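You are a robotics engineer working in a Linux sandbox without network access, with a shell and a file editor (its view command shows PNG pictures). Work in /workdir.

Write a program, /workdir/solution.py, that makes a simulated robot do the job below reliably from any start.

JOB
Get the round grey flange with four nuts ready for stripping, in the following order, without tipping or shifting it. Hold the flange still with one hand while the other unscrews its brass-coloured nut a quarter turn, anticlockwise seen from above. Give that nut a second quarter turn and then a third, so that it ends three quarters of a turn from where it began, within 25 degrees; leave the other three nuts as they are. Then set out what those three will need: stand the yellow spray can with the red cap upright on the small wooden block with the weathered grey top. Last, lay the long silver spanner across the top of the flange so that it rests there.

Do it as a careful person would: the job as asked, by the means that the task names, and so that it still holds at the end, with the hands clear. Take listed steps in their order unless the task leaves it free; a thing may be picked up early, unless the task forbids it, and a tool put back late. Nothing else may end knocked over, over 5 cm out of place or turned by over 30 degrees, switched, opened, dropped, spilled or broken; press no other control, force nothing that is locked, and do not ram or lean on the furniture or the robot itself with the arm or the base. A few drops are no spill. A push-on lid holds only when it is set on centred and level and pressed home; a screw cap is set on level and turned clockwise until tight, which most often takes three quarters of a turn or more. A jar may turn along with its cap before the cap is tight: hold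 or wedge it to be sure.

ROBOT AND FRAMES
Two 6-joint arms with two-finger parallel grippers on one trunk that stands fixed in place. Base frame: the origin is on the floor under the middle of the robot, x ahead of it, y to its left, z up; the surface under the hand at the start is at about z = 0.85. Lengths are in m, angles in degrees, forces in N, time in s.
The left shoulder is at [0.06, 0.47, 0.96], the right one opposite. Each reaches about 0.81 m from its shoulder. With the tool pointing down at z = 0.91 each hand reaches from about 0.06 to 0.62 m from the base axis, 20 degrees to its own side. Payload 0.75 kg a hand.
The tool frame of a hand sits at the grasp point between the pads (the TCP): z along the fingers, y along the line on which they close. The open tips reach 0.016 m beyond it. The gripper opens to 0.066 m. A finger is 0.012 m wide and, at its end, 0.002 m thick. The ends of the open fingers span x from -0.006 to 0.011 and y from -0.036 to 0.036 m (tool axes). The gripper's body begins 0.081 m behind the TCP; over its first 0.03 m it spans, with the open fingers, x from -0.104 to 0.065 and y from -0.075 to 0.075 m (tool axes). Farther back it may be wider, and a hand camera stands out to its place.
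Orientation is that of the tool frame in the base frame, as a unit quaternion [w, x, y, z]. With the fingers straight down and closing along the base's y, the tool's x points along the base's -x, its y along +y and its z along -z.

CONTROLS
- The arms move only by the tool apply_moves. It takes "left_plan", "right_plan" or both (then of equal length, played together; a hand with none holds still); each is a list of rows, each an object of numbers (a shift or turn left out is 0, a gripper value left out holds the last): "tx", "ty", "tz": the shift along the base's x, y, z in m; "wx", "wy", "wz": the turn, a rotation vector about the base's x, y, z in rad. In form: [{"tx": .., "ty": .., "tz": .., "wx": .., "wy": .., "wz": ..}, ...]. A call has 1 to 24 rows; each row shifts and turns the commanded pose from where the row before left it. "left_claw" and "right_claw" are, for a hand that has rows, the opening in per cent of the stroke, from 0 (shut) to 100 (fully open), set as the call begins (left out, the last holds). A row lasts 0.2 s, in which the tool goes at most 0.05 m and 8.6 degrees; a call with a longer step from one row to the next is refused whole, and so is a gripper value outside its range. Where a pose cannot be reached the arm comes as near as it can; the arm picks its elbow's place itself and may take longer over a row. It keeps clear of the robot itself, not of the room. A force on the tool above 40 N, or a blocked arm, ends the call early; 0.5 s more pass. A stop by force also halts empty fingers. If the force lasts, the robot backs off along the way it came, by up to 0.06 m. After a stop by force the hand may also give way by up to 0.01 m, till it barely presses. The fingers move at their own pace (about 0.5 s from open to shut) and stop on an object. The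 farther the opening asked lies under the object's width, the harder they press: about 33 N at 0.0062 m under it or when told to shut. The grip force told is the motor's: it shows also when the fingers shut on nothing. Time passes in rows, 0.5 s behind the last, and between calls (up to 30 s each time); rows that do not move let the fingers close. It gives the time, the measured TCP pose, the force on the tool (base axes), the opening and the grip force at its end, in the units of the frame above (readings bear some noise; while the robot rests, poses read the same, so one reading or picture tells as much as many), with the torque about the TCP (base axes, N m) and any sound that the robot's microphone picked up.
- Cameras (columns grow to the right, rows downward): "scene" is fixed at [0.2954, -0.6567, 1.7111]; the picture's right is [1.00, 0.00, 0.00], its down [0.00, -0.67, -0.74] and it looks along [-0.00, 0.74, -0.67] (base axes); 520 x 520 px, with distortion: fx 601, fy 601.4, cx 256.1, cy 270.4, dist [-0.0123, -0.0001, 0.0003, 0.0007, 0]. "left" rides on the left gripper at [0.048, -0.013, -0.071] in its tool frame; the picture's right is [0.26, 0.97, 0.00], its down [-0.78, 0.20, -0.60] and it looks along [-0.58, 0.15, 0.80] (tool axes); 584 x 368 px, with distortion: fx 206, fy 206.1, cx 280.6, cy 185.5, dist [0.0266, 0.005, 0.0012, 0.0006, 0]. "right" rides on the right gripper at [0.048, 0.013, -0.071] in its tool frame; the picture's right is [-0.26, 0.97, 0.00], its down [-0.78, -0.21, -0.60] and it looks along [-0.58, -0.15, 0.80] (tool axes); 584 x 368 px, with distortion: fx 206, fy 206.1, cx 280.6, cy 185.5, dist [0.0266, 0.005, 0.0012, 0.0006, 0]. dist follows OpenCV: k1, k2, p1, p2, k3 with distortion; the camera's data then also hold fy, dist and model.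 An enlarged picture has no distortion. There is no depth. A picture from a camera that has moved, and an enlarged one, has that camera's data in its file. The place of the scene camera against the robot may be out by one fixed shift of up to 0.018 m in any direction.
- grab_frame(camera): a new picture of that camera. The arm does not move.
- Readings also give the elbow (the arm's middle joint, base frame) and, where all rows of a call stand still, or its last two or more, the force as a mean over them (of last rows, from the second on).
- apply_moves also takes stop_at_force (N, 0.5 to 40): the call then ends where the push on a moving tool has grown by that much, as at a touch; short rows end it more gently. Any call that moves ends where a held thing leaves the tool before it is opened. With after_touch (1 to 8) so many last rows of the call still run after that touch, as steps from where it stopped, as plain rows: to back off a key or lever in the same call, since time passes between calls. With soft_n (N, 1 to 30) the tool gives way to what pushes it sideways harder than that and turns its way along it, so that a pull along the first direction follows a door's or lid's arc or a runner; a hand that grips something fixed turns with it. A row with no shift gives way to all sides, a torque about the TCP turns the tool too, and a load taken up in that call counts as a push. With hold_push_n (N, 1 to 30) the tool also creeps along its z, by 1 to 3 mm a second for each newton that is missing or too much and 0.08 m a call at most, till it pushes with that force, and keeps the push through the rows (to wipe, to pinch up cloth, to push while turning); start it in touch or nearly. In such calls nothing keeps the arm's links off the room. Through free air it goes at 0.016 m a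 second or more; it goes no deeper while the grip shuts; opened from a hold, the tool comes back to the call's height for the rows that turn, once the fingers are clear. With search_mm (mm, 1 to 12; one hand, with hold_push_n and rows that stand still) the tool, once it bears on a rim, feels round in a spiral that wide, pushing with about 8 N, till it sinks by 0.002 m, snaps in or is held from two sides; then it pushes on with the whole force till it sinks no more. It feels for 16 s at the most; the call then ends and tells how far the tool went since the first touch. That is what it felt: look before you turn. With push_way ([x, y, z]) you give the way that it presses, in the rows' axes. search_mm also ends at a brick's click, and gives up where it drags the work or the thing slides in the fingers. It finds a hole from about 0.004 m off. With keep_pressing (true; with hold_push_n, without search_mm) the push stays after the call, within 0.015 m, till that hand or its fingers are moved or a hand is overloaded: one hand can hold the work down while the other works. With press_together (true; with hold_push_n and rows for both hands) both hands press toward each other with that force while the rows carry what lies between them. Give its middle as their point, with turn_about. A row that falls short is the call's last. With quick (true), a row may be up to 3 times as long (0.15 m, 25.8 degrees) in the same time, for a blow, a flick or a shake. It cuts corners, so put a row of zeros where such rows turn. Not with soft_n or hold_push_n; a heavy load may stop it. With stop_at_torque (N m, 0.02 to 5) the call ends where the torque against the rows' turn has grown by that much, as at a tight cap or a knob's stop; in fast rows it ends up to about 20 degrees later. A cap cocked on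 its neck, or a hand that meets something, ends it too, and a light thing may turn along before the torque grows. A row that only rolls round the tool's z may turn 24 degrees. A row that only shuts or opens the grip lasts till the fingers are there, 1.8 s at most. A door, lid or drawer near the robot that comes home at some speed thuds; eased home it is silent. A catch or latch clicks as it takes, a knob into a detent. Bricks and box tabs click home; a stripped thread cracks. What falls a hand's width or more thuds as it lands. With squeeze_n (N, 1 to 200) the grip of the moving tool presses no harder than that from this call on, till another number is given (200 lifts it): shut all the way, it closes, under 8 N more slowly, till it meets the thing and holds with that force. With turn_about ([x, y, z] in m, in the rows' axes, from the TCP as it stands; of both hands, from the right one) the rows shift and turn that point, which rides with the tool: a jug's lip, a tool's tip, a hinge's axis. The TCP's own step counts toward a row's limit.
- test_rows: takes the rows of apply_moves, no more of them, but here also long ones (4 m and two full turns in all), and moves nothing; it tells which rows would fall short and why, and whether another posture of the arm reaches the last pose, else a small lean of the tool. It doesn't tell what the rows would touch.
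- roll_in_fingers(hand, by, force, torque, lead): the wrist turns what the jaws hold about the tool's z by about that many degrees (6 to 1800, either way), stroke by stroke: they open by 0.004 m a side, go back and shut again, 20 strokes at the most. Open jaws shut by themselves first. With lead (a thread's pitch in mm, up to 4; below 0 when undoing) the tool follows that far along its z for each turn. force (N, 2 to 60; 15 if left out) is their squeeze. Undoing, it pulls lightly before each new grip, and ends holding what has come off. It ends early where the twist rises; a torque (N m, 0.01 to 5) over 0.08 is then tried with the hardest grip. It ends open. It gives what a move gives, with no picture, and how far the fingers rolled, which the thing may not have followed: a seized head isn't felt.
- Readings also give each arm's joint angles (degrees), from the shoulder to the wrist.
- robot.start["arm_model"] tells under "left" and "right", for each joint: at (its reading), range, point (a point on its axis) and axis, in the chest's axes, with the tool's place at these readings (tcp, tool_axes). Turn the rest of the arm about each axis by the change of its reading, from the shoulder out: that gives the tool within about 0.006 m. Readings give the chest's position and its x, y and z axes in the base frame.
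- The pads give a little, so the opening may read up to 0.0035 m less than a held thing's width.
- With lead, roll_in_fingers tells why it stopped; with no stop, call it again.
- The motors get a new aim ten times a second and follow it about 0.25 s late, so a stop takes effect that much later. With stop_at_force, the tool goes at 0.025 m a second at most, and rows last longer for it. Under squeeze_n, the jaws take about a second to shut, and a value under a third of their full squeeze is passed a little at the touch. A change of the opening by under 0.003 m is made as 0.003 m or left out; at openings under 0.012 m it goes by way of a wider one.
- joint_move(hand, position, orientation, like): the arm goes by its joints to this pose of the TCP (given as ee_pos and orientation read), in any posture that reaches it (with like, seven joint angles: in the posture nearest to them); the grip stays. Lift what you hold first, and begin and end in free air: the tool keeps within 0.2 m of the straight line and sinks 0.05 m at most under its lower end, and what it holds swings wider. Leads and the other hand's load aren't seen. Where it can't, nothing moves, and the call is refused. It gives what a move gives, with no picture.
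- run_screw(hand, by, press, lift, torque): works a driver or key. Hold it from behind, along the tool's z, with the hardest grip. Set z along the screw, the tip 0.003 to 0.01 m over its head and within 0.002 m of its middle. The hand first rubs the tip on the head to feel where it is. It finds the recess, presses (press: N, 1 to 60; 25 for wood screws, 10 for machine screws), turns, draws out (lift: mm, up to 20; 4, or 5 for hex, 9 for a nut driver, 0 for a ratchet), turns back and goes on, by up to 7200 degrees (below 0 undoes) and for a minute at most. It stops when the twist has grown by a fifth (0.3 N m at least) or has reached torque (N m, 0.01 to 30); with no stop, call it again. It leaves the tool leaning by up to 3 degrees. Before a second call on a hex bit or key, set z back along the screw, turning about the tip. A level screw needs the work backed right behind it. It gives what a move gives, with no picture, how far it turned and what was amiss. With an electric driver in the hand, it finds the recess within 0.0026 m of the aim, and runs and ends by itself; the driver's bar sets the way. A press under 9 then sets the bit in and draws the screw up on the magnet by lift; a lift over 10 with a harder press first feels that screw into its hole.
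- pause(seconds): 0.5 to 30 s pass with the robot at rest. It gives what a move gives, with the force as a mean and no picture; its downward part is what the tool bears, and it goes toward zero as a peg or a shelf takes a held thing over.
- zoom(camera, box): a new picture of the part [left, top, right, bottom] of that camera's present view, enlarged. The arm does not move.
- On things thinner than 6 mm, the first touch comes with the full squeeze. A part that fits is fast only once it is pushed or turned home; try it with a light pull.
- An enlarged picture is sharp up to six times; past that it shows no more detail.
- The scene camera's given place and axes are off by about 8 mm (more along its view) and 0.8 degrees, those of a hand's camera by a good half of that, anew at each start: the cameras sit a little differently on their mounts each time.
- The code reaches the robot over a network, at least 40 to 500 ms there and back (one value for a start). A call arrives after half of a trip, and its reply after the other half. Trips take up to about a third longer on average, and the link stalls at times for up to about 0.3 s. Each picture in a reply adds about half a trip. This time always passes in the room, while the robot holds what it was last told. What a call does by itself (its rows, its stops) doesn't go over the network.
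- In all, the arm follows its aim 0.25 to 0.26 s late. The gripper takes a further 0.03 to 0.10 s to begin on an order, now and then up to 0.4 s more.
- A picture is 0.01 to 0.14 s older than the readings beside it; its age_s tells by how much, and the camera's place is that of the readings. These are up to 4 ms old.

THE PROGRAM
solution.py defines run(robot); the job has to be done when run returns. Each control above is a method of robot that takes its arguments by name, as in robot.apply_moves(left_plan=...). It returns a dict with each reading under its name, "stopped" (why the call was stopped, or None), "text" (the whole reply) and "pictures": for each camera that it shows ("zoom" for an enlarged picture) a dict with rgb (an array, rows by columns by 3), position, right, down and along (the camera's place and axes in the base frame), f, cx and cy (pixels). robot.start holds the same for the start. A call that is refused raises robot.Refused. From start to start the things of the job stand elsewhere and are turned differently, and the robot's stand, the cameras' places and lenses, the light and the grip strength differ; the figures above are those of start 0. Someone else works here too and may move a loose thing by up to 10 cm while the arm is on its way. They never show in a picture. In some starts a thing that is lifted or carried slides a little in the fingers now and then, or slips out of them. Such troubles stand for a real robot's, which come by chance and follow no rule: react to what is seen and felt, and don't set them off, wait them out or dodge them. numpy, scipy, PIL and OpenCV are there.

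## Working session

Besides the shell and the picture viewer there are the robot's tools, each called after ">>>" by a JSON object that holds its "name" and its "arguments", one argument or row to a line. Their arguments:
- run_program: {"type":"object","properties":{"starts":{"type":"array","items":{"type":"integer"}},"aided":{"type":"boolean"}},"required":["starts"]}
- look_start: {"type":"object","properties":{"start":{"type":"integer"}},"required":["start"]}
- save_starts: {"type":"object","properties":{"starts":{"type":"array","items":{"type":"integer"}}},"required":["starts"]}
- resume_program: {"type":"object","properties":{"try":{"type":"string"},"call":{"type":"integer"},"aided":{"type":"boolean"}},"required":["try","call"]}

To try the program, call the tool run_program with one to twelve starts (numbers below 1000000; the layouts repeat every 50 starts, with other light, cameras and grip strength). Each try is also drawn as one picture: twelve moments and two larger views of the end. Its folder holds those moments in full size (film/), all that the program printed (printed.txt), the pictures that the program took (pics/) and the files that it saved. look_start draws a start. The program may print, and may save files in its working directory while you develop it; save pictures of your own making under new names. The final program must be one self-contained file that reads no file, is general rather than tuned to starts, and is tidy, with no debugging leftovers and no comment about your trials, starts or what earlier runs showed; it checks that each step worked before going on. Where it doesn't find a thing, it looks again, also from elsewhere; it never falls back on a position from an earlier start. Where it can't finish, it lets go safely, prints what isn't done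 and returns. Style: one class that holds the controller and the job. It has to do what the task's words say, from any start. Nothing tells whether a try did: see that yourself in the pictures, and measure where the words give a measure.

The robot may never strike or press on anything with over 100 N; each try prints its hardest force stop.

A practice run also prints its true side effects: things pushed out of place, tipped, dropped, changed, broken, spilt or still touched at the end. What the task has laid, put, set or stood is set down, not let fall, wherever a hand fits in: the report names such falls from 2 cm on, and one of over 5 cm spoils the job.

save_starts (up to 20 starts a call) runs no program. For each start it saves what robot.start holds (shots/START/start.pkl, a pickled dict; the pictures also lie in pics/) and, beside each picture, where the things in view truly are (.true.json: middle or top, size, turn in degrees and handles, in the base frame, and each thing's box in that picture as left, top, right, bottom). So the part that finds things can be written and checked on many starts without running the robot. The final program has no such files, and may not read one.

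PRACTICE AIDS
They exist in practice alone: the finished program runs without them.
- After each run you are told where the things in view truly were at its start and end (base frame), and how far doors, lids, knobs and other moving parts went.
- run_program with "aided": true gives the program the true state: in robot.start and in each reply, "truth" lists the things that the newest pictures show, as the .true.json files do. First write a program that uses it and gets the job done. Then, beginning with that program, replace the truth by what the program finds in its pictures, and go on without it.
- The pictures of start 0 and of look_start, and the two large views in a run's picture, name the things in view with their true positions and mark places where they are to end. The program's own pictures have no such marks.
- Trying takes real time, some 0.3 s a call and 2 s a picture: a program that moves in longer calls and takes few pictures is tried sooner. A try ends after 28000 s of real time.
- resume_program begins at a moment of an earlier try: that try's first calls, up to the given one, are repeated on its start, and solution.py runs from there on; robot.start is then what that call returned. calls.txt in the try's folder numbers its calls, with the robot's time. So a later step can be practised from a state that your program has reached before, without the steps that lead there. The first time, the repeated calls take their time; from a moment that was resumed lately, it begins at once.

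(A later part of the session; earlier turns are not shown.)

```bash
cd /workdir; cat src/a_head.py src/b_geom.py src/c_vision.py
```

```text
"""Ready a bolted flange for stripping.

The right hand holds the flange down while the left turns the brass nut by three
quarter turns. Then the spray can is stood on the block and the spanner is laid
across the flange.

The scene camera gives the layout. The arms' readings are off by millimetres and
degrees, so each hand looks at a thing with its own camera before it touches it
and aims at the thing as it appears in that arm's own readings.

A pose is a pair (position, rotation matrix) in the base frame. A thing's pose has
its origin on the bench under its middle. Angles are in degrees.
"""
from collections import namedtuple
from itertools import product

import cv2
import numpy as np
from scipy.ndimage import gaussian_filter1d
from scipy.optimize import differential_evolution
from scipy.spatial.transform import Rotation

UP = np.array([0.0, 0.0, 1.0])
BENCH_Z = 0.85

# The things of the job (m). The flange's x axis points at the brass nut.
FLANGE_R, BORE_R, FLANGE_H, BOLT_R = 0.075, 0.030, 0.034, 0.054
NUT_FLATS, BRASS_TOP, STUD_R, STUD_TOP = 0.019, 0.0513, 0.0053, 0.056
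CAN_R, CAN_H, CAP_R = 0.0312, 0.235, 0.0278
BLOCK = (0.150, 0.070, 0.040)
BEAM, NAIL_TOP = (0.420, 0.090, 0.070), 0.102
SPANNER_L, SPANNER_W, SPANNER_H = 0.268, 0.0147, 0.0065
TOP = dict(flange=FLANGE_H, block=BLOCK[2], beam=BEAM[2], spanner=SPANNER_H, can=CAN_H)

# The robot (m).
HANDS = ("left", "right")
SHOULDER = dict(left=np.array([0.06, 0.47, 0.96]), right=np.array([0.06, -0.47, 0.96]))
UPPER_ARM, FOREARM, WRIST_TO_TCP = 0.3059, 0.300, 0.1997
MAX_DROOP, MAX_WRIST_BEND, MAX_WRIST_ROLL = np.radians(81.3), 118.0, 175.0
FULL_GAP, TIP_Z = 0.066, 0.0156


# ------------------------------------------------------------------ geometry

def turn(axis, degrees):
    """Rotation matrix of a turn about a unit axis."""
    return Rotation.from_rotvec(np.radians(degrees) * np.asarray(axis, float)).as_matrix()


def rotvec(matrix):
    return Rotation.from_matrix(matrix).as_rotvec()


def swing_between(a, b):
    """Rotation vector of the shortest turn from one unit vector to another."""
    axis = np.cross(a, b)
    sine = np.linalg.norm(axis)
    return axis * np.arctan2(sine, a @ b) / max(sine, 1e-12)


def heading(vector):
    return float(np.degrees(np.arctan2(vector[1], vector[0])))


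def azimuth(hand, point):
    """The heading of a point from a hand's shoulder."""
    return heading(np.asarray(point)[:2] - SHOULDER[hand][:2])


def bearing(degrees):
    """Level unit vector with this heading."""
    return np.array([np.cos(np.radians(degrees)), np.sin(np.radians(degrees)), 0.0])


def wrap(degrees, period=360.0):
    return (degrees + period / 2) % period - period / 2


def level_distance(a, b):
    return float(np.hypot(a[0] - b[0], a[1] - b[1]))


def tool_axes(yaw, pitch, roll=0.0):
    """Tool orientation; the fingers point level at pitch 0 and straight down at 90."""
    down = np.diag([-1.0, 1.0, -1.0])
    return turn(UP, yaw) @ turn([0, 1, 0], pitch - 90) @ down @ turn(UP, roll)


def on_bench(x, y, yaw=0.0):
    return np.array([x, y, BENCH_Z]), turn(UP, yaw)


def place(pose, points):
    """Points given in a pose's own frame, in the frame that the pose is given in."""
    return pose[0] + np.asarray(points, float) @ pose[1].T


def local(pose, points):
    return (np.asarray(points, float) - pose[0]) @ pose[1]


def yaw_of(pose):
    return heading(pose[1][:, 0])


def tilt_of(pose):
    return float(np.degrees(np.arccos(np.clip(pose[1][2, 2], -1, 1))))


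def slope_of(pose):
    """How steeply a pose's x axis rises."""
    return float(np.degrees(np.arcsin(np.clip(pose[1][2, 0], -1, 1))))


def compose(outer, inner):
    return place(outer, inner[0]), outer[1] @ inner[1]


def relative(frame, pose):
    return local(frame, pose[0]), frame[1].T @ pose[1]


def inverse(pose):
    return relative(pose, (np.zeros(3), np.eye(3)))


def shifted(pose, by):
    return pose[0] + by, pose[1]


def backed(pose, by):
    """A hand's pose drawn back along its fingers."""
    return shifted(pose, -by * pose[1][:, 2])


def without(layout, *names):
    return {name: pose for name, pose in layout.items() if name not in names}


# -------------------------------------------------------------------- vision

# What the inside of an edge has against its outside, as weights on: lighter,
# darker, bluer, yellower, redder, greener. A clear edge scores 1 or more.
LIGHTER = np.array([9.0, 0, 0, 0, 0, 0])
DARKER = np.array([0, 5.0, 0, 0, 0, 0])
GREYER = np.array([0, 0, 11.0, 0, 0, 0])
YELLOWER = np.array([0, 0, 0, 5.0, 0, 0])
REDDER = np.array([0, 0, 0, 0, 5.0, 0])
GREENER = np.array([0, 0, 0, 0, 0, 5.0])


def project(view, points):
    """Pixels at which points show; those behind the camera land far outside."""
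    d = np.asarray(points, float) - view["position"]
    depth = d @ view["along"]
    x, y = (np.clip(d @ view[a] / np.maximum(depth, 1e-4), -4, 4) for a in ("right", "down"))
    k1, k2, p1, p2, k3 = view.get("dist", np.zeros(5))
    r2 = x * x + y * y
    gain = 1 + r2 * (k1 + r2 * (k2 + r2 * k3))
    gain = np.maximum(gain, 0.7)
    u = x * gain + 2 * p1 * x * y + p2 * (r2 + 2 * x * x)
    v = y * gain + p1 * (r2 + 2 * y * y) + 2 * p2 * x * y
    pixels = np.stack([view["f"] * u + view["cx"], view.get("fy", view["f"]) * v + view["cy"]], -1)
    return np.where(depth[..., None] > 1e-4, pixels, -1e4)


def sample(image, pixels):
    """Image values at an array of pixels; 0 outside the image."""
    count = pixels.size // 2
    table = np.resize(pixels.astype(np.float32), (count // 256 + 1, 256, 2))
    values = cv2.remap(image, table, None, cv2.INTER_LINEAR)
    return values.reshape(-1, *image.shape[2:])[:count].reshape(pixels.shape[:-1] + image.shape[2:])


def colour_maps(rgb):
    """Lightness, blueness and redness of each pixel."""
    r, g, b = cv2.split(cv2.GaussianBlur(rgb.astype(np.float32), (0, 0), 0.7))
    return cv2.merge([(r + g + b) / 765, (b - r) / (b + r + 20), (r - g) / (r + g + 20)])


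def make_view(picture):
    """A picture with its colour maps, a mask that is 1 where nothing hides it, and the bench's colour."""
    view = dict(picture, maps=colour_maps(picture["rgb"]), clear=np.ones(picture["rgb"].shape[:2], np.float32))
    return dict(view, wood=wood_colour(view))


def masked(view, hulls, margin):
    """The view without what lies behind these convex hulls, or within a margin of them (degrees)."""
    clear = np.ones_like(view["clear"])
    for hull in hulls:
        ahead = hull[(hull - view["position"]) @ view["along"] > 0.004]
        if len(ahead) > 2:
            pixels = project(dict(view, dist=np.zeros(5)), ahead)
            cv2.fillConvexPoly(clear, cv2.convexHull(pixels.astype(np.int32)), 0)
    size = 2 * int(np.radians(margin) * view["f"]) + 1
    return dict(view, clear=view["clear"] * cv2.erode(clear, np.ones((size, size))))


def ramp(value, low, high):
    return np.clip((value - low) / (high - low), 0, 1)


def wood_colour(view):
    """Lightness, blueness and redness of the bench top in this view."""
    x, y = np.meshgrid(np.arange(0.25, 0.75, 0.01), np.arange(-0.7, 0.7, 0.01))
    pixels = project(view, np.dstack([x, y, np.full_like(x, BENCH_Z)]))
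    seen = sample(view["maps"], pixels)[sample(view["clear"], pixels) > 0.99]
    light, blue, red = seen.T
    wood = seen[(light > 0.35) & (blue < -0.06) & (blue > -0.4) & (red < 0.2)]
    return np.median(wood, axis=0) if len(wood) > 30 else np.array([0.8, -0.18, 0.07])


def surface_classes(maps, wood):
    """How well each pixel matches the surfaces that matter, from 0 to 1."""
    light, blue, red = maps[..., 0] / wood[0], maps[..., 1] - wood[1], maps[..., 2] - wood[2]
    plain = ramp(blue, 0.45, 0.35) * ramp(np.abs(red + 0.05), 0.16, 0.10)
    return dict(
        wood=ramp(blue, 0.08, 0.03) * ramp(blue, -0.22, -0.14) * ramp(light, 0.35, 0.5) * ramp(red, 0.2, 0.12),
        flange=plain * ramp(blue, 0.11, 0.17) * ramp(light, 0.3, 0.42) * ramp(light, 0.98, 0.86),
        block=(plain * ramp(blue, 0.01, 0.05) * ramp(blue, 0.20, 0.15)
               * ramp(light, 0.42, 0.55) * ramp(light, 1.04, 0.96)),
        beam=plain * ramp(blue + light - 1, 0.04, 0.12) * ramp(light, 0.98, 1.04),
        spanner=plain * ramp(blue, 0.04, 0.13) * ramp(light, 0.35, 0.5),
        red=ramp(red, 0.15, 0.25) * ramp(maps[..., 1], -0.15, -0.25) * ramp(light, 0.1, 0.2),
        yellow=ramp(blue, -0.18, -0.32) * ramp(red, 0.14, 0.07) * ramp(light, 0.15, 0.3))


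def surfaces_at(view, points):
    """The surface classes that show at points, 0 where they are hidden, and which of the points show."""
    pixels = project(view, points)
    clear = sample(view["clear"], pixels) > 0.99
    classes = surface_classes(sample(view["maps"], pixels), view["wood"])
    return {surface: match * clear for surface, match in classes.items()}, clear


def templates(name, u, v):
    """(surface, region, weight) triples that describe a flat-topped thing from above."""
    def box(length, width):
        return (np.abs(u) < length / 2) & (np.abs(v) < width / 2)

    r = np.hypot(u, v)
    if name == "flange":
        return [("flange", (r > BORE_R + 0.003) & (r < FLANGE_R - 0.003), 1.0),
                ("flange", (r > FLANGE_R + 0.01) & (r < FLANGE_R + 0.04), -0.8),
                ("flange", r < BORE_R - 0.005, -0.15)]
    if name == "spanner":
        beside = (np.abs(u) < 0.09) & (np.abs(np.abs(v) - 0.022) < 0.006)
        beyond = (np.abs(np.abs(u) - 0.165) < 0.02) & (np.abs(v) < 0.008)
        return [("spanner", box(0.24, 0.010), 1.0), ("spanner", beside & (v > 0), -0.6),
                ("spanner", beside & (v < 0), -0.6), ("spanner", beyond, -0.5)]
    length, width, _ = BLOCK if name == "block" else BEAM
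    return [(name, box(length - 0.006, width - 0.006), 1.0),
            (name, box(length + 0.05, width + 0.05) & ~box(length + 0.01, width + 0.01), -0.9)]


def peaks(points, scores, apart, count):
    """Indices of the best scores whose points lie this far apart."""
    found, scores = [], scores.copy()
    while len(found) < count and scores.max(initial=0) > 0.15:
        found.append(scores.argmax())
        scores[np.linalg.norm(points - points[found[-1]], axis=1) < apart] = -1
    return found


def search_flat(view, name, near, reach):
    """The likeliest places of a flat-topped thing that stands level with a point, within reach: [(pose, score)]."""
    step = 0.003 if name == "spanner" else 0.004
    half = int(dict(flange=0.12, block=0.12, spanner=0.19, beam=0.25)[name] / step)
    span = int(reach / step) + half
    x, y = np.meshgrid(*[np.arange(-span, span + 1) * step] * 2)
    feet = near + np.dstack([x, y, np.zeros_like(x)])
    classes, clear = surfaces_at(view, feet + TOP[name] * UP)

    def mean_over(surface, region, least):
        kernel = (region / region.sum()).astype(np.float32)
        total, seen = (cv2.filter2D(a.astype(np.float32), -1, kernel, borderType=cv2.BORDER_CONSTANT)
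                       for a in (classes[surface], clear))
        return total / np.maximum(seen, least)

    u, v = np.meshgrid(*[np.arange(-half, half + 1) * step] * 2)
    yaws = np.arange(0.0, 180.0, dict(flange=180, block=9, spanner=3, beam=4)[name])
    scores = np.array([sum(weight * mean_over(surface, region, 0.5 if weight > 0 else 0.3)
                           for surface, region, weight in templates(name, c * u + s * v, c * v - s * u))
                       for c, s, _ in map(bearing, yaws)])
    inside = np.hypot(x, y) <= reach
    feet, best, yaw = feet[inside], scores.max(axis=0)[inside], yaws[scores.argmax(axis=0)][inside]
    count, flips = (10, (0, 180)) if name == "spanner" else (5, (0,))
    return [((feet[k], turn(UP, yaw[k] + flip)), best[k]) for k in peaks(feet, best, 0.04, count) for flip in flips]


# Spots on and beside the can: whether red or yellow, the weight, and the place toward the eye, aside and up.
CAN_SPOTS = np.array(
    [(red, 1, *(radius * bearing(angle)[:2]), height) for red, radius, heights in [
        (1, CAP_R, (0.197, 0.213, 0.229)), (1, CAN_R, (0.037, 0.050, 0.178)),
        (0, CAN_R, (0.012, 0.024, 0.063, 0.115, 0.165))]
     for height in heights for angle in (-55, 0, 55)]
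    + [(height > 0.18, -1, 0, side * (CAN_R + 0.006), height)
       for side in (1, -1) for height in (0.08, 0.14, 0.20, 0.22)]
    + [(1, -1, -CAP_R, aside, CAN_H + 0.008) for aside in (-0.01, 0.01)])


def search_can(view, near, reach, slant):
    """The likeliest places of the upright can, about level with a point and within reach: [(pose, score)]."""
    across, heights = np.arange(-reach, reach, 0.004), 0.004 * np.arange(-int(2 * slant - 1), int(2 * slant))
    x, y, z = np.meshgrid(across, across, heights)
    feet = near + np.stack([x, y, z], -1)[np.hypot(x, y) <= reach]
    if reach > 0.1:
        classes = surfaces_at(view, feet[:, None] + np.outer(CAN_H / 2 + np.array([0, 0.03, 0.09]), UP))[0]
        feet = feet[(classes["yellow"] + classes["red"]).max(axis=1) > 0.3]
    red, weights, places = CAN_SPOTS[:, 0] > 0, CAN_SPOTS[:, 1], CAN_SPOTS[:, 2:]
    aside = np.cross(UP, view["position"] - feet)
    aside /= np.linalg.norm(aside, axis=1, keepdims=True)
    axes = np.stack([np.cross(aside, UP), aside, np.broadcast_to(UP, aside.shape)], axis=1)
    classes, clear = surfaces_at(view, feet[:, None] + places @ axes)
    shown = np.maximum(clear[:, weights > 0].sum(axis=1), 18)
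    scores = np.where(red, classes["red"], classes["yellow"]) @ weights / shown
    return [((feet[k], np.eye(3)), scores[k]) for k in peaks(feet, scores, 0.012, 8)]


def line(a, b, count, kind):
    """Edge points (position, direction, kind) from a to b, with the inside on their left."""
    a, b = np.asarray(a, float), np.asarray(b, float)
    along = (np.arange(count)[:, None] + 0.5) / count
    return np.c_[a + along * (b - a), np.tile(np.r_[(b - a) / np.linalg.norm(b - a), kind], (count, 1))]


def arc(radius, z, start, end, count, kind, centre=(0.0, 0.0)):
    a = np.radians(start + (end - start) * (np.arange(count) + 0.5) / count)
    way = np.sign(end - start)
    return np.c_[centre[0] + radius * np.cos(a), centre[1] + radius * np.sin(a), np.full(count, z),
                 -way * np.sin(a), way * np.cos(a), np.zeros(count), np.tile(kind, (count, 1))]


def polygon(corners, z, spacing, kind):
    pairs = zip(corners, corners[1:] + corners[:1])
    return np.vstack([line([*a, z], [*b, z], max(2, round(level_distance(a, b) / spacing)), kind) for a, b in pairs])


def facing(eye, radius):
    """Headings between which a round upright thing's wall faces the eye."""
    half = np.degrees(np.arccos(min(1.0, radius / max(np.hypot(eye[0], eye[1]), 1e-6))))
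    return heading(eye) - half, heading(eye) + half


def flanks(eye, radius, low, high, count, kind):
    left, right = (radius * bearing(a) for a in facing(eye, radius))
    return np.vstack([line(right + low * UP, right + high * UP, count, kind),
                      line(left + high * UP, left + low * UP, count, kind)])


def flange_outline(eye):
    start, end = facing(eye, FLANGE_R)
    count = int((end - start) / 5)
    parts = [arc(FLANGE_R, FLANGE_H, end, start + 360, 72 - count, GREYER),
             arc(BORE_R, FLANGE_H, 360, 0, 40, LIGHTER + GREYER)]
    if count > 8:
        parts += [arc(FLANGE_R, FLANGE_H, start + 10, end - 10, count, LIGHTER),
                  arc(FLANGE_R, 0.0, start + 10, end - 10, count // 2, (GREYER + DARKER) / 2),
                  flanks(eye, FLANGE_R, 0.003, FLANGE_H - 0.003, 3, GREYER)]
    return np.vstack(parts)


def nut_outline(eye):
    """The brass nut's top face, with a corner on the x axis, and the end of its stud."""
    corners = [tuple(NUT_FLATS / np.sqrt(3) * bearing(60 * k)[:2]) for k in range(6)]
    edges = polygon(corners, BRASS_TOP, 0.0012, YELLOWER + LIGHTER)
    start, end = facing(eye, STUD_R)
    return np.vstack([edges, arc(STUD_R, BRASS_TOP, start, end, 10, DARKER)])


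def can_outline(eye):
    """The can's flanks, the edges of its label and of the two red bands on it, and its cap."""
    start, end = facing(eye, CAN_R)
    front = start + 15, end - 15
    parts = [flanks(eye, CAN_R, 0.061, 0.164, 14, YELLOWER), flanks(eye, CAP_R, 0.196, 0.225, 10, REDDER)]
    parts += [arc(radius, z, *front, 10, kind) for radius, z, kind in [
        (CAN_R, 0.0064, YELLOWER), (CAN_R, 0.0311, REDDER), (CAN_R, 0.0559, GREENER),
        (CAN_R, 0.1726, REDDER), (CAN_R, 0.1848, GREENER), (CAP_R, 0.1906, REDDER)]]
    if eye[2] > CAN_H:
        parts.append(arc(0.0258, CAN_H, end + 35, start + 325, 14, REDDER))
    return np.vstack(parts)


def slab_outline(size, kind):
    x, y = size[0] / 2, size[1] / 2
    return polygon([(x, y), (-x, y), (-x, -y), (x, -y)], size[2], size[1] / 14, kind)


def spanner_outline(eye):
    """The spanner with its ring at -x and its open jaw at +x."""
    w, z, kind = SPANNER_W / 2, SPANNER_H, GREYER + LIGHTER / 2
    jaw = [(0.100, -w), (0.111, -0.0193), (0.128, -0.0175), (0.134, -0.0098), (0.116, -0.0098), (0.111, 0.0)]
    jaw += [(x, -y) for x, y in reversed(jaw[:-1])]
    return np.vstack([line([-0.10, -w, z], [0.098, -w, z], 36, kind), line([0.098, w, z], [-0.10, w, z], 36, kind),
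                      arc(0.016, z, 35, 325, 18, kind, (-0.118, 0)), arc(0.010, z, 360, 0, 12, kind, (-0.118, 0))]
                     + [line([*a, z], [*b, z], 3, kind) for a, b in zip(jaw, jaw[1:])])


def fingers_outline(gap):
    """The ends of both fingers as the hand's own camera sees them, in the tool frame."""
    corners = np.array([(0.0136, 0.0132, -0.025), (0.0085, 0.0027, 0), (0.0085, -0.0003, 0),
                        (-0.0009, -0.0003, 0), (-0.0099, 0.0022, -0.025)]) + [0, gap / 2, TIP_Z]
    edges = [(corners[0], corners[1]), (corners[2], corners[3]), (corners[3], corners[4])]
    edges += [(b * [1, -1, 1], a * [1, -1, 1]) for a, b in edges]
    return np.vstack([line(a, b, 12, DARKER) for a, b in edges])


OUTLINES = dict(flange=flange_outline, can=can_outline, spanner=spanner_outline,
                block=lambda eye: slab_outline(BLOCK, 1.3 * GREYER),
                beam=lambda eye: slab_outline(BEAM, (LIGHTER + GREYER) * 0.7))


LEAST_MATCH = dict(flange=0.5, can=0.55, spanner=0.66, block=0.5, beam=0.4)
KNOWN_SCORE = 0.45  # what the last known pose counts for beside those that a search comes up with


def nudged(pose, change):
    """A pose shifted by change[:3] and turned about its own origin by the rotation vector change[3:]."""
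    return pose[0] + change[:3], Rotation.from_rotvec(change[3:]).as_matrix() @ pose[1]


def find_edges(view, pixels, normals, kinds, window):
    """For each point, the offset along its normal to the likeliest edge, and that edge's strength."""
    blur = max(1.0, window / 4)
    steps = np.arange(-int(2.5 * window + 3 * blur), int(2.5 * window + 3 * blur) + 1)
    spots = pixels[:, None] + steps[None, :, None] * normals[:, None]
    sideways = blur * normals[:, None, ::-1] * [1, -1]
    profile = sum(sample(view["maps"], spots + k * sideways) for k in (-1, 0, 1)) / 3
    fall = -gaussian_filter1d(profile, blur, axis=1, order=1, mode="nearest") * 2.5 * np.hypot(blur, 1.2)
    response = (np.maximum(np.stack([fall, -fall], -1), 0).reshape(*fall.shape[:2], 6) * kinds[:, None]).sum(-1)
    response *= gaussian_filter1d(sample(view["clear"], spots), blur, axis=1) > 0.98
    before, middle, after = response[:, :-2], response[:, 1:-1], response[:, 2:]
    peak = (middle > before) & (middle >= after) & (before > 0) & (after > 0)
    score = peak * np.tanh(middle) * np.exp(-0.5 * (steps[1:-1] / window) ** 2)
    row, best = np.arange(len(pixels)), score.argmax(axis=1)
    a, b, c = before[row, best], middle[row, best], after[row, best]
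    offset = steps[1:-1][best] + 0.5 * (c - a) / np.maximum(2 * b - a - c, 1e-6)
    found = score[row, best] > 0.01
    return np.where(found, offset, 0.0), found * ramp(b, 0.15, 0.7)


def fit(view, outline, guess, spread, window):
    """Draw an outline onto the picture's edges.

    spread holds how far the guess may be off (x, y, z in m, then turns about them in
    degrees) and window how far its edges may be from the true ones (m). Returns the
    pose, the share of the visible outline that lies on edges, and the share visible.
    """
    prior = np.r_[spread[:3], np.radians(spread[3:])] ** -2.0
    pose = guess
    middle = place(guess, outline(local(guess, view["position"]))[:, :3]).mean(axis=0)
    scale = view["f"] / np.linalg.norm(middle - view["position"])
    finest = max(1.2, 0.0006 * scale)
    for width in np.r_[np.geomspace(max(window * scale, finest), finest, 9), finest, finest]:
        edges = outline(local(pose, view["position"]))
        pixels = project(view, place(pose, edges[:, :3]))
        along = project(view, place(pose, edges[:, :3] + 1e-4 * edges[:, 3:6])) - pixels
        normals = along[:, ::-1] * [-1, 1] / (np.linalg.norm(along, axis=1, keepdims=True) + 1e-12)
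        visible = sample(view["clear"], pixels) > 0.99
        offset, strength = find_edges(view, pixels, normals, edges[:, 6:], width)
        slopes = np.stack([((project(view, place(nudged(pose, 1e-5 * axis), edges[:, :3])) - pixels)
                            * normals).sum(axis=1) / 1e-5 for axis in np.eye(6)], axis=1) * visible[:, None]
        strayed = np.r_[pose[0] - guess[0], rotvec(pose[1] @ guess[1].T)]
        change = np.zeros(6)
        for _ in range(4):
            weight = strength / (1 + ((offset - slopes @ change) / (0.6 * width)) ** 2) ** 2 / width ** 2
            change = np.linalg.solve(slopes.T @ (weight[:, None] * slopes) + np.diag(prior),
                                     slopes.T @ (weight * offset) - prior * strayed)
        pose = nudged(pose, change)
    on_edge = strength * (np.abs(offset - slopes @ change) < 1.3 * finest) * visible
    return pose, float(on_edge.sum() / max(visible.sum(), 1)), float(visible.mean())


def fit_any(view, outline, guesses, spread, window):
    """The best of the fits from several guesses: the pose, and how well it fits where enough of it shows."""
    fits = [fit(view, outline, guess, spread, window) for guess in guesses]
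    return max(((pose, support * min(1.0, visible / 0.4)) for pose, support, visible in fits), key=lambda best: best[1])


def face_brass(view, flange):
    """The flange's pose turned so that its x axis points at the brass nut, and how clear that is.

    Anticlockwise from the brass nut come the bright, the black and the rusty one.
    """
    yaws = np.arange(0, 360, 2)
    ring = [0.0075 * bearing(a) + z * UP for a in range(0, 360, 30) for z in (FLANGE_H + 0.008, FLANGE_H + 0.013)]
    pixels = project(view, place(flange, [BOLT_R * bearing(yaw) + np.array(ring) for yaw in yaws]))
    maps, clear = sample(view["maps"], pixels), sample(view["clear"], pixels) > 0.99
    face = project(view, place(flange, [[r * bearing(yaw) + FLANGE_H * UP for yaw in yaws] for r in (0.036, 0.070)]))
    shown = sample(view["clear"], face)
    grey = np.median(sample(view["maps"], face)[shown >= shown.max()], axis=0)
    light, blue, red = maps[..., 0] / grey[0], maps[..., 1] - grey[1], maps[..., 2] - grey[2]
    looks = [2 * ramp(blue, -0.15, -0.45) * ramp(red / np.minimum(blue, -0.01), -0.42, -0.3),
             ramp(light, 1.05, 1.5) * ramp(blue, -0.2, -0.12),
             ramp(light, 0.85, 0.5) * ramp(blue, -0.2, -0.12),
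             1.5 * ramp(red, 0.08, 0.22) * ramp(red / np.minimum(blue, -0.01), -0.35, -0.47)]
    score = sum(np.roll((look * clear).mean(axis=1), -45 * k) for k, look in enumerate(looks))
    score = gaussian_filter1d(score, 1.5, mode="wrap")
    best = score.argmax()
    rival = score[np.abs(wrap(yaws - yaws[best])) > 30].max()
    return (flange[0], flange[1] @ turn(UP, yaws[best])), float(score[best] - rival)


def fit_nut(view, flange):
    """The brass nut's pose, with a corner on its x axis, and how well that fits."""
    fits = []
    for offset in [np.zeros(3)] + [0.004 * bearing(a) for a in range(30, 360, 60)]:
        guesses = [compose(flange, ([BOLT_R, 0, 0] + offset, turn(UP, yaw))) for yaw in range(0, 60, 15)]
        fits += [fit(view, nut_outline, guess, [0.002, 0.002, 0.0005, 0.01, 0.01, 10], 0.002) for guess in guesses]
        pose, support, visible = max(fits, key=lambda result: result[1])
        if support > 0.8:
            break
    return pose, support * min(1.0, visible / 0.5)


def through_nut(flange, fitted):
    """The flange's pose turned to point exactly at the fitted nut, if that fit is good."""
    nut, support = fitted
    return (flange[0], flange[1] @ turn(UP, heading(local(flange, nut[0])))) if support > 0.4 else flange


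def search(view, name, near, reach, slant):
    """The likeliest poses of a thing whose foot is level with a point and within reach of it: [(pose, score)]."""
    return search_can(view, near, reach, slant) if name == "can" else search_flat(view, name, near, reach)


def best_fit(view, name, candidates, slant):
    """The best of the scored poses, drawn onto the edges, or None. The view's level may be off by slant degrees."""
    spread = [0.02, 0.02, 0.004 * slant, slant, slant, 0.01 if name in ("flange", "can") else 8]
    best, most, by_edges = None, LEAST_MATCH[name], 0.85 if name == "spanner" else 0.5
    for pose, score in candidates:
        fitted, support, visible = fit(view, OUTLINES[name], pose, spread, 0.005 if name == "can" else 0.008)
        match = by_edges * support * min(1.0, visible / 0.4) + (1 - by_edges) * score
        if match > most:
            best, most = fitted, match
    return best


def locate_can(view, known, reach, slant):
    """The can's pose within reach of a known pose, or None."""
    return best_fit(view, "can", search_can(view, known[0], reach, slant) + [(known, KNOWN_SCORE)], slant)


def locate_flange(view, known, reach, slant):
    """The flange's pose within reach of a known pose, or None. Its edges decide, since its grey may be washed out."""
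    shifts = [radius * bearing(way) for radius in (0.01, 0.02) for way in range(0, 360, 60)]
    guesses = [shifted(known, shift) for shift in shifts + [rise * UP for rise in (0, -0.01, 0.01, -0.02, 0.02)]]
    guesses += [pose for pose, _ in search_flat(view, "flange", known[0], reach)]
    seen, support = fit_any(view, flange_outline, guesses, [0.02, 0.02, 0.004 * slant, slant, slant, 0.01], 0.008)
    return seen if support > 0.5 else None


RESTS_ON = dict(can="block", spanner="flange")
LEANING = 6  # the slant allowed for a spanner that may lie with one end on something
CAN_POINTS = np.array([CAN_R * bearing(a) + z * UP for a in range(0, 360, 30) for z in (0, 0.06, 0.12, CAN_H)])
FLANGE_POINTS = np.array([(FLANGE_R + 0.002) * bearing(a) + z * UP for a in range(0, 360, 15) for z in (0, FLANGE_H)])
CORES = dict(can=0.5 * CAN_POINTS[::4] + 0.01 * UP, spanner=np.outer(np.linspace(-0.11, 0.11, 9), [1, 0, 0]))


def seek(view, layout, name, near, reach, slant):
    """Locate a thing on the bench or on top of what it belongs on, leaving out what hides it or looks like it."""
    if name != "can" and "can" in layout:
        view = masked(view, [place(layout["can"], CAN_POINTS)], 0)
    base = RESTS_ON.get(name)
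    searched = masked(view, [place(layout[base], FLANGE_POINTS)], 0) if base == "flange" and base in layout else view
    candidates = search(searched, name, on_bench(*near[:2])[0], reach, slant)
    if base in layout and level_distance(layout[base][0], near) < reach + 0.07:
        candidates = [(pose, score) for pose, score in candidates
                      if thing_distance(base, layout[base], place(pose, CORES[name])).min() > 0]
        candidates += search(searched, name, layout[base][0] + TOP[base] * UP, 0.07, slant)
    if name in layout:
        candidates.append((layout[name], KNOWN_SCORE))
    seen = best_fit(view, name, candidates, slant)
    return best_fit(view, name, candidates, LEANING) if seen is None and name == "spanner" else seen


def at_rest(name, seen):
    """A seen pose set level on the bench, or the can on the block. A raised spanner keeps its height and slope."""
    height = seen[0][2] - BENCH_Z
    if name == "spanner" and height > 0.011:
        return seen[0], turn(UP, yaw_of(seen)) @ turn([0, -1, 0], slope_of(seen))
    return shifted(on_bench(*seen[0][:2], yaw_of(seen)), (name == "can" and height > BLOCK[2] / 2) * BLOCK[2] * UP)
```

```bash
cd /workdir; cat src/d_body.py src/e_plan.py
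```

```text
# ------------------------------------------------- the robot's body in the room

def finger_corners(side, gap):
    """Corners of one finger's hull in the tool frame: four at the tip, the middle and the root."""
    y = gap / 2 + np.array([0, 0.003, 0.003, 0, 0.003, 0.022, 0.021, 0.003, 0.004, 0.022, 0.022, 0.004])
    x = [0.0085, 0.0085, -0.0015, -0.0015, 0.030, 0.030, -0.029, -0.029, 0.02, 0.02, -0.02, -0.02]
    z = [TIP_Z] * 4 + [-0.045, -0.045, -0.052, -0.052] + [-0.076] * 4
    return np.c_[x, side * y, z]


def finger_tips(gap):
    return np.vstack([finger_corners(side, gap)[:4] for side in (1, -1)])


def finger_points(gap):
    hulls = [finger_corners(side, gap) for side in (1, -1)]
    tapers = [hull[:4] + share * (hull[4:8] - hull[:4]) for hull in hulls for share in np.linspace(0, 1, 6)]
    return np.vstack(tapers + [hull[8:] for hull in hulls])


# Rail, wrist, hand camera and the two parts of the camera block: low and high corners in the tool frame.
BODY_BOXES = np.array([[(-0.020, -0.075, -0.098), (0.020, 0.075, -0.075)],
                       [(-0.031, -0.031, -0.230), (0.029, 0.031, -0.078)],
                       [(0.020, -0.027, -0.097), (0.067, 0.027, -0.072)],
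                       [(-0.090, -0.022, -0.142), (-0.030, 0.022, -0.107)],
                       [(-0.118, -0.022, -0.133), (-0.088, 0.022, -0.096)]])


def box_surface(low, high, spacing=0.02):
    axes = [np.linspace(a, b, int((b - a) / spacing) + 2) for a, b in zip(low, high)]
    grid = np.stack(np.meshgrid(*axes), -1).reshape(-1, 3)
    return grid[(np.isclose(grid, low) | np.isclose(grid, high)).any(axis=1)]


BODY_POINTS = np.vstack([box_surface(*box) for box in BODY_BOXES])


def box_distance(points, low, high):
    beyond = np.maximum(low - points, points - high)
    return np.linalg.norm(np.maximum(beyond, 0), axis=-1) + np.minimum(beyond.max(axis=-1), 0)


def post_distance(points, radius, height):
    radial, above = np.hypot(points[..., 0], points[..., 1]) - radius, points[..., 2] - height
    return np.hypot(np.maximum(radial, 0), np.maximum(above, 0)) + np.minimum(np.maximum(radial, above), 0)


def hand_distance(points, gap):
    """Distance to a hand from points given in its tool frame."""
    taper = ramp(points[:, 2:], TIP_Z, -0.045)
    high = [0.0085, gap / 2 + 0.003, TIP_Z] + taper * [0.022, 0.019, 0]
    low = [-0.0015, -gap / 2 - 0.003, -0.076] - taper * [0.028, 0.019, 0]
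    return np.min([0.92 * box_distance(points, low, high)] + [box_distance(points, *box) for box in BODY_BOXES], axis=0)


def thing_distance(name, pose, points):
    """Distance from points in the room to one thing, to the flange's nuts or to the other hand."""
    p = local(pose, points)
    if name == "hand":
        return hand_distance(p, FULL_GAP)
    if name == "nuts":
        return np.min([post_distance(p - BOLT_R * bearing(a), 0.012, STUD_TOP) for a in (0, 90, 180, 270)], axis=0)
    if name in ("flange", "can"):
        return post_distance(p, FLANGE_R if name == "flange" else CAN_R, TOP[name])
    sizes = dict(block=[BLOCK], beam=[BEAM, (BEAM[0] - 0.04, 0.015, NAIL_TOP)], spanner=[(SPANNER_L, 0.04, SPANNER_H)])
    return np.min([box_distance(p, (-x / 2, -y / 2, -1), (x / 2, y / 2, z)) for x, y, z in sizes[name]], axis=0)


def room_clearance(layout, points, but=()):
    """The least distance from points to the things of a layout."""
    return min([thing_distance(name, pose, points).min() for name, pose in layout.items() if name not in but] + [1.0])


def reach_slack(hand, pose):
    """How much farther out the wrist could go at this height."""
    wrist = pose[0] - WRIST_TO_TCP * pose[1][:, 2] - SHOULDER[hand]
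    lowest_elbow = UPPER_ARM * np.cos(MAX_DROOP)
    if wrist[2] > (UPPER_ARM + FOREARM) * np.cos(MAX_DROOP):
        farthest = np.sqrt(max((UPPER_ARM + FOREARM) ** 2 - wrist[2] ** 2, 0))
    else:
        farthest = UPPER_ARM * np.sin(MAX_DROOP) + np.sqrt(max(FOREARM ** 2 - (wrist[2] - lowest_elbow) ** 2, 0))
    return farthest - np.hypot(wrist[0], wrist[1])


def elbow_and_wrist(hand, pose):
    wrist = pose[0] - WRIST_TO_TCP * pose[1][:, 2] - SHOULDER[hand]
    span = np.linalg.norm(wrist)
    bend = np.arccos(np.clip((UPPER_ARM ** 2 + span ** 2 - FOREARM ** 2) / (2 * UPPER_ARM * span), -1, 1))
    droop = np.arccos(wrist[2] / span) - bend
    elbow = UPPER_ARM * (np.sin(droop) * bearing(heading(wrist)) + np.cos(droop) * UP)
    return SHOULDER[hand] + elbow, SHOULDER[hand] + wrist


def wrist_angles(hand, pose):
    """The wrist's bend, and the turn that is left to its roll joint beside the forearm's twist."""
    elbow, wrist = elbow_and_wrist(hand, pose)
    along, aside = (wrist - elbow) / np.linalg.norm(wrist - elbow), bearing(azimuth(hand, wrist) + 90)
    m = np.array([np.cross(aside, along), aside, along]) @ pose[1]
    roll = heading([m[0, 0] + m[1, 1], m[1, 0] - m[0, 1]]) - heading(m[:, 2])
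    return np.degrees(np.arccos(np.clip(m[2, 2], -1, 1))), roll


def within_reach(hand, pose, slack=0.02):
    """The pose, drawn toward the shoulder as far as the arm's length and the wrist's bend demand."""
    inward = -bearing(azimuth(hand, pose[0]))
    pose = shifted(pose, max(slack - reach_slack(hand, pose), 0) * inward)
    while level_distance(pose[0], SHOULDER[hand]) > 0.25 and wrist_angles(hand, pose)[0] > MAX_WRIST_BEND:
        pose = shifted(pose, 0.01 * inward)
    return pose


def arm_hulls(hand, pose, gap):
    """Corners of the convex parts of a hand and its forearm: the fingers first."""
    parts = [finger_corners(side, gap) for side in (1, -1)] + [list(product(*box.T)) for box in BODY_BOXES]
    cube = np.array(list(product((-0.03, 0.03), repeat=3)))
    return [place(pose, part) for part in parts] + [np.vstack([joint + cube for joint in elbow_and_wrist(hand, pose)])]


def arm_coordinates(hand, pose):
    """A pose as heading, distance and height from the shoulder, swing from upright, and roll."""
    toward = azimuth(hand, pose[0])
    axes = turn(UP, -toward) @ pose[1]
    swing = swing_between(-UP, axes[:, 2])
    roll = heading(-Rotation.from_rotvec(-swing).apply(axes[:, 0]))
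    return np.array([toward, level_distance(pose[0], SHOULDER[hand]), pose[0][2], swing[0], swing[1], roll])


def arm_pose(hand, coordinates):
    toward, distance, height, *swing, roll = coordinates
    position = SHOULDER[hand] * [1, 1, 0] + distance * bearing(toward) + height * UP
    return position, turn(UP, toward) @ Rotation.from_rotvec([*swing, 0]).as_matrix() @ tool_axes(roll, 90)


def arm_clearance(layout, hand, pose, but=()):
    """The least distance from the forearm and elbow to the things of a layout."""
    elbow, wrist = elbow_and_wrist(hand, pose)
    forearm = np.linspace(elbow, wrist, 12)
    return min(room_clearance(layout, forearm, but) - 0.035, room_clearance(layout, elbow[None], but) - 0.055)


def hand_clearance(layout, hand, pose, gap, but=()):
    """The least distance from a hand and its arm to the things of a layout."""
    points = place(pose, np.vstack([finger_points(gap), BODY_POINTS]))
    return min(room_clearance(layout, points, but), arm_clearance(layout, hand, pose, but))


def lack(clearance, wanted):
    """A cost that is 0 from the wanted clearance on and 1 where none is left."""
    return np.maximum(1 - np.asarray(clearance) / wanted, 0) ** 2


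def route(layout, hand, start, goal, gap, load=None, lowest=0.0):
    """Poses from start to goal: up, round the shoulder and down, as low as the things allow.

    load holds points of what the hand carries, in its tool frame.
    """
    def clearance(pose):
        carried = 1.0 if load is None else room_clearance(layout, place(pose, load)) + 0.012
        return min(hand_clearance(layout, hand, pose, gap), carried)

    a, b = arm_coordinates(hand, start), arm_coordinates(hand, goal)
    wanted = min(0.035, clearance(start) - 0.002, clearance(goal) - 0.002)
    choices = []
    for cruise in np.arange(max(min(a[2], b[2], 1.2), lowest), 1.29, 0.03):
        over = [np.r_[end[:2], max(end[2], cruise), end[3:]] for end in (a, b)]
        across = [within_reach(hand, arm_pose(hand, c)) for c in np.linspace(*over, 11)]
        choices.append((min(map(clearance, across)), across))
        if choices[-1][0] >= wanted:
            break
    return max(choices, key=lambda choice: choice[0])[1] + [goal]


# ------------------------------------------------------------------ planning

NUT_GAP, NUT_HOVER, STROKE_ROOM = 0.034, 0.030, 66.0
PRESS_DEPTH = 0.03  # how far below a surface the soft arm aims when it presses on it
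SPANNER_GAP, CAP_GRIP_Z = 0.040, 0.216
SPANNER_POINTS = np.array([(x, y * (1 if abs(x) > 0.09 else 0.4), 0)
                           for x in np.linspace(-0.5, 0.5, 13) * SPANNER_L for y in (-0.019, 0.019)])
LOAD_POINTS = dict(can=CAN_POINTS, spanner=SPANNER_POINTS)
CAN_FOOTING = np.array([r * bearing(a) for r in (0.02, 0.05) for a in range(0, 360, 30)])
WIDE_GAP = 0.062

# The right hand's pose in the flange's frame and its opening, the left hand's lean and the yaw from
# which it has room to turn, and the optimiser's figures from which these follow.
Hold = namedtuple("Hold", "cost pose gap lean yaw choice")


def nut_pose(flange, yaw, lean):
    """The left hand round the brass nut, leaning by a level rotation vector (degrees)."""
    axes = Rotation.from_rotvec([*lean, 0], degrees=True).as_matrix() @ tool_axes(yaw, 90)
    return place(flange, [BOLT_R, 0, FLANGE_H + 0.0125]) - axes[:, 2] * (TIP_Z - 0.0035), axes


def press_pose(spot, yaw, pitch, roll=0.0, gap=0.0):
    """A hand with the lowest corner of its fingertips on a spot."""
    axes = tool_axes(yaw, pitch, roll)
    tips = finger_tips(gap) @ axes.T
    weights = np.exp((tips[:, 2].min() - tips[:, 2]) / 0.001)
    return spot - weights @ tips / weights.sum(), axes


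def cap_pose(foot, pitch):
    """The right hand round the cap of a can whose foot is here."""
    return foot + CAP_GRIP_Z * UP, tool_axes(azimuth("right", foot), pitch)


def plan_hold(layout, as_read, failed, like=None):
    """How both hands fit onto the flange, clear of each other and of the other things.

    as_read gives a hand's pose in its arm's readings, for which the joints' limits hold.
    The plan keeps away from those that have failed, and near an earlier one if that is given.
    """
    flange, ajar = layout["flange"], finger_points(NUT_GAP)
    toward = {hand: azimuth(hand, flange[0]) for hand in HANDS}
    failed_bodies = [place(compose(flange, hold.pose), BODY_POINTS) for hold in failed]

    def pressing(gap, angle, radius, slant, pitch, roll):
        spot = flange[0] - radius * bearing(toward["right"] + angle) + FLANGE_H * UP
        return press_pose(spot, toward["right"] + slant, pitch, roll, gap)

    def cost(choice, gap):
        angle, radius, slant, pitch, roll, yaw, *lean = choice
        right = pressing(gap, *choice[:5])
        left = [nut_pose(flange, toward["left"] + yaw + turned, lean) for turned in np.linspace(0, STROKE_ROOM, 4)]
        raised = [backed(left[0], NUT_HOVER), backed(left[3], NUT_HOVER), backed(left[1], 0.07)]
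        fingers, body = place(right, finger_points(gap)), place(right, BODY_POINTS)
        points = np.vstack([fingers, body])
        apart = hand_distance(np.vstack([local(pose, points) for pose in left + raised]), NUT_GAP).min()
        left_points = np.vstack([place(pose, ajar) for pose in left] + [place(pose, BODY_POINTS) for pose in left[::3]])
        aimed = as_read("right", right)
        slack = dict(right=reach_slack("right", aimed), left=reach_slack("left", raised[0]))
        sunk = [shifted(aimed, -share * PRESS_DEPTH * UP) for share in (0.5, 1)]
        bends, rolls = np.abs([wrist_angles("right", pose) for pose in sunk]).T
        novelty = [np.linalg.norm(other - body, axis=1).mean() for other in failed_bodies]
        return (1.5 * lack(apart, 0.03) + 8 * lack(apart, 0.015)
                + 2 * lack(slack["right"], 0.008) + 0.1 * lack(slack["right"], 0.03)
                + 0.1 * lack(reach_slack("right", sunk[1]), 0.008)
                + 0.8 * lack(bends.min(), 12) + 3 * lack(MAX_WRIST_ROLL - rolls.max(), 30) + lack(novelty, 0.06).sum()
                + 2 * lack(slack["left"], 0.015) + 0.5 * lack(slack["left"], 0.04)
                + 3 * lack(min(body[:, 2].min() - BENCH_Z, thing_distance("flange", flange, body).min()), 0.018)
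                + 2 * lack(thing_distance("nuts", flange, points).min(), 0.010)
                + 8 * lack(thing_distance("flange", flange, fingers).min() + 0.01, 0.01)
                + 2 * lack(FLANGE_R - radius, 0.015)
                + 3 * lack(hand_clearance(layout, "right", right, gap, but=["flange"]), 0.025)
                + 3 * lack(room_clearance(layout, left_points, but=["flange"]), 0.015)
                + 0.08 * (roll / 90) ** 2 + 0.08 * (slant / 45) ** 2 + 0.05 * ((45 - pitch) / 25) ** 2
                + 0.2 * (np.hypot(*lean) / 22) ** 2 + 0.3 * (np.hypot(*lean) / 22) ** 6)

    if like:
        leeway = [6, 0.008, 3, 3, 5, 0.1, 0.1, 0.1]
        ranges = [(like.gap, np.c_[like.choice - leeway, like.choice + leeway])]
    else:
        turning = [(-150, 150 - STROKE_ROOM), (-26, 26), (-26, 26)]
        ranges = 2 * [(gap, [(-130, 130), (0.040, 0.071), (-50, 50), (14, 65), rolls] + turning)
                      for gap, rolls in [(0.0, (-100, 100)), (WIDE_GAP, (15, 110)), (WIDE_GAP, (-110, -15))]]
    plans = []
    for seed, (gap, bounds) in enumerate(ranges):
        best = differential_evolution(cost, bounds, args=(gap,), strategy="randtobest1bin", maxiter=25 if like else 60,
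                                      popsize=9, tol=0, mutation=(0.4, 0.9), recombination=0.8, seed=seed, polish=False)
        pose = relative(flange, pressing(gap, *best.x[:5]))
        plans.append(Hold(best.fun, pose, gap, best.x[6:], toward["left"] + best.x[5], best.x))
        if best.fun < 0.6:
            break
    return min(plans, key=lambda plan: plan.cost)


def bareness(layout, views, points):
    """For each point, how surely one of the views sees through it to bare bench or a known thing, from 0 to 1."""
    def through(view):
        classes, clear = surfaces_at(view, points)
        ray = points - view["position"]
        behind = points + ray * (BENCH_Z - points[..., 2:]) / ray[..., 2:]
        known = [thing_distance(name, pose, behind) < 0.004 for name, pose in without(layout, "can", "spanner").items()]
        return np.maximum(classes["wood"], 0.9 * clear * np.any(known, axis=0))

    return np.max([through(view) for view in views], axis=0)


def spots_aside(layout, hold):
    """Spots of the bench where the can would be out of the pressing arm's way, the nearest first."""
    can, others, pressing = layout["can"][0], without(layout, "can"), compose(layout["flange"], hold.pose)

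    def suits(spot):
        path = np.vstack([foot + CAN_POINTS for foot in np.linspace(can, spot, 5)[1:]])
        return (0.30 < level_distance(spot, SHOULDER["right"]) < 0.55 and room_clearance(others, path) > 0.02
                and hand_clearance(dict(can=on_bench(*spot[:2])), "right", pressing, hold.gap) > 0.055)

    spots = [can + distance * bearing(way) for distance in np.arange(0.06, 0.26, 0.02) for way in range(0, 360, 15)]
    return list(filter(suits, spots))


def awkwardness(layout, pose, but):
    """A cost for a pose of the left hand round the spanner that lies near the arm's limits or near things."""
    above, wrist, roll = backed(pose, 0.04), elbow_and_wrist("left", pose)[1], wrist_angles("left", pose)[1]
    points = place(pose, np.vstack([finger_points(SPANNER_GAP), BODY_POINTS]))
    return (3 * lack(0.03 - level_distance(within_reach("left", above, 0.04)[0], above[0]), 0.03)
            + 3 * lack(MAX_WRIST_ROLL - abs(roll), 40) + 0.2 * (roll / 120) ** 2
            + 3 * lack(level_distance(wrist, SHOULDER["left"]) - 0.08, 0.08)
            + 3 * lack(hand_clearance(layout, "left", pose, SPANNER_GAP, but), 0.03)
            + 3 * lack(thing_distance("nuts", layout["flange"], points).min(), 0.012))


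def plan_places(layout, views, failed):
    """For each way between the nuts, the cost and the pose in the flange's frame that keep the spanner's ends freest.

    failed holds the ways in which it has not come to lie level.
    """
    ends = np.array([[[(side * x, y, 0) for y in np.linspace(-0.026, 0.026, 5)] for x in (0.105, 0.12, 0.135, 0.15)]
                     for side in (1, -1)])

    def option(way, skew, shift):
        across = shift * bearing(way + skew) + FLANGE_H * UP, turn(UP, way + skew)
        laid = compose(layout["flange"], across)
        blocked = 1 - bareness(layout, views, place(laid, ends)).mean(axis=2)
        return (4 * lack(room_clearance(layout, place(laid, SPANNER_POINTS), ["flange", "spanner"]), 0.025)
                + (3 * blocked.max(axis=1) + 3 * blocked.mean(axis=1)).sum()
                + 0.3 * (skew / 12) ** 2 + 0.4 * (shift / 0.024) ** 2
                + 3 * sum(abs(wrap(way - other, 180)) < 45 for other in failed)), across

    return [min((option(way, skew, shift) for skew in range(-12, 13, 6) for shift in 0.008 * np.arange(-3, 4)),
                key=lambda choice: choice[0]) for way in (45, 135, 225, 315)]


def spanner_grips(layout, alongs, missed):
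    """Costs and poses, in the spanner's frame, of the left hand at these places along it.

    missed holds the points at which the fingers have not got hold of it.
    """
    raised = bool(layout["spanner"][0][2] > BENCH_Z)
    for along, yaw, pitch in product(alongs, (0, 180), (88, 80, 72, 64, 56)):
        grip = press_pose(np.array([along, 0, -0.006 * raised]), yaw, pitch)
        pose = compose(layout["spanner"], grip)
        yield (awkwardness(layout, pose, ["spanner"] + ["flange"] * raised) + 0.5 * ((88 - pitch) / 30) ** 2
               + 25 * abs(along) + 2 * sum(level_distance(pose[0], point) < 0.012 for point in missed)), grip


def plan_spanner(layout, views, missed, failed):
    """The left hand's pose in the spanner's frame, and the spanner's in the flange's, that suit picking and laying."""
    places, plans = plan_places(layout, views, failed), []
    for (picking, grip), (lying, across) in product(spanner_grips(layout, (0, -0.022, 0.022), missed), places):
        laying = awkwardness(layout, compose(compose(layout["flange"], across), grip), ["flange", "spanner"])
        plans.append((picking + laying + lying, grip, across))
    return min(plans, key=lambda plan: plan[0])[1:]


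def hemmed_in(layout, grip, missed):
    """Whether the spanner lies on the bench too close to something for the fingers to take it by this grip."""
    spanner = layout["spanner"]
    room = room_clearance(layout, place(compose(spanner, grip), finger_points(SPANNER_GAP)), ["spanner"])
    return spanner[0][2] <= BENCH_Z and (room < 0.003 or any(level_distance(spanner[0], at) < 0.03 for at in missed))


def plan_drag(layout, views, missed):
    """A grip near one end of the spanner, and a shift over the bench that frees its middle."""
    spanner = layout["spanner"]

    def crowding(points, wanted):
        bare = np.maximum(bareness(layout, views, points), thing_distance("spanner", spanner, points) < 0)
        return 4 * (1 - bare.mean()) + 2 * lack(room_clearance(layout, points, ["spanner"]), wanted)

    def beside(along):
        return place(spanner, list(product(along + np.array([-0.015, 0, 0.015]), (-0.035, -0.025, 0.025, 0.035), [0])))

    def cost(shift):
        swept = sum(crowding(place(spanner, SPANNER_POINTS) + share * shift, 0.008) for share in (0.3, 0.65, 1))
        return (swept + crowding(beside(0) + shift, 0.02) + 5 * np.linalg.norm(shift)
                + awkwardness(layout, shifted(compose(spanner, grip), shift), ["spanner"]))

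    grips = spanner_grips(layout, (-0.08, 0.08), missed)
    grip = min(grips, key=lambda choice: choice[0] + crowding(beside(choice[1][0][0]), 0.01))[1]
    return grip, min((length * bearing(way) for length in (0.045, 0.065, 0.085) for way in range(0, 360, 30)), key=cost)
```

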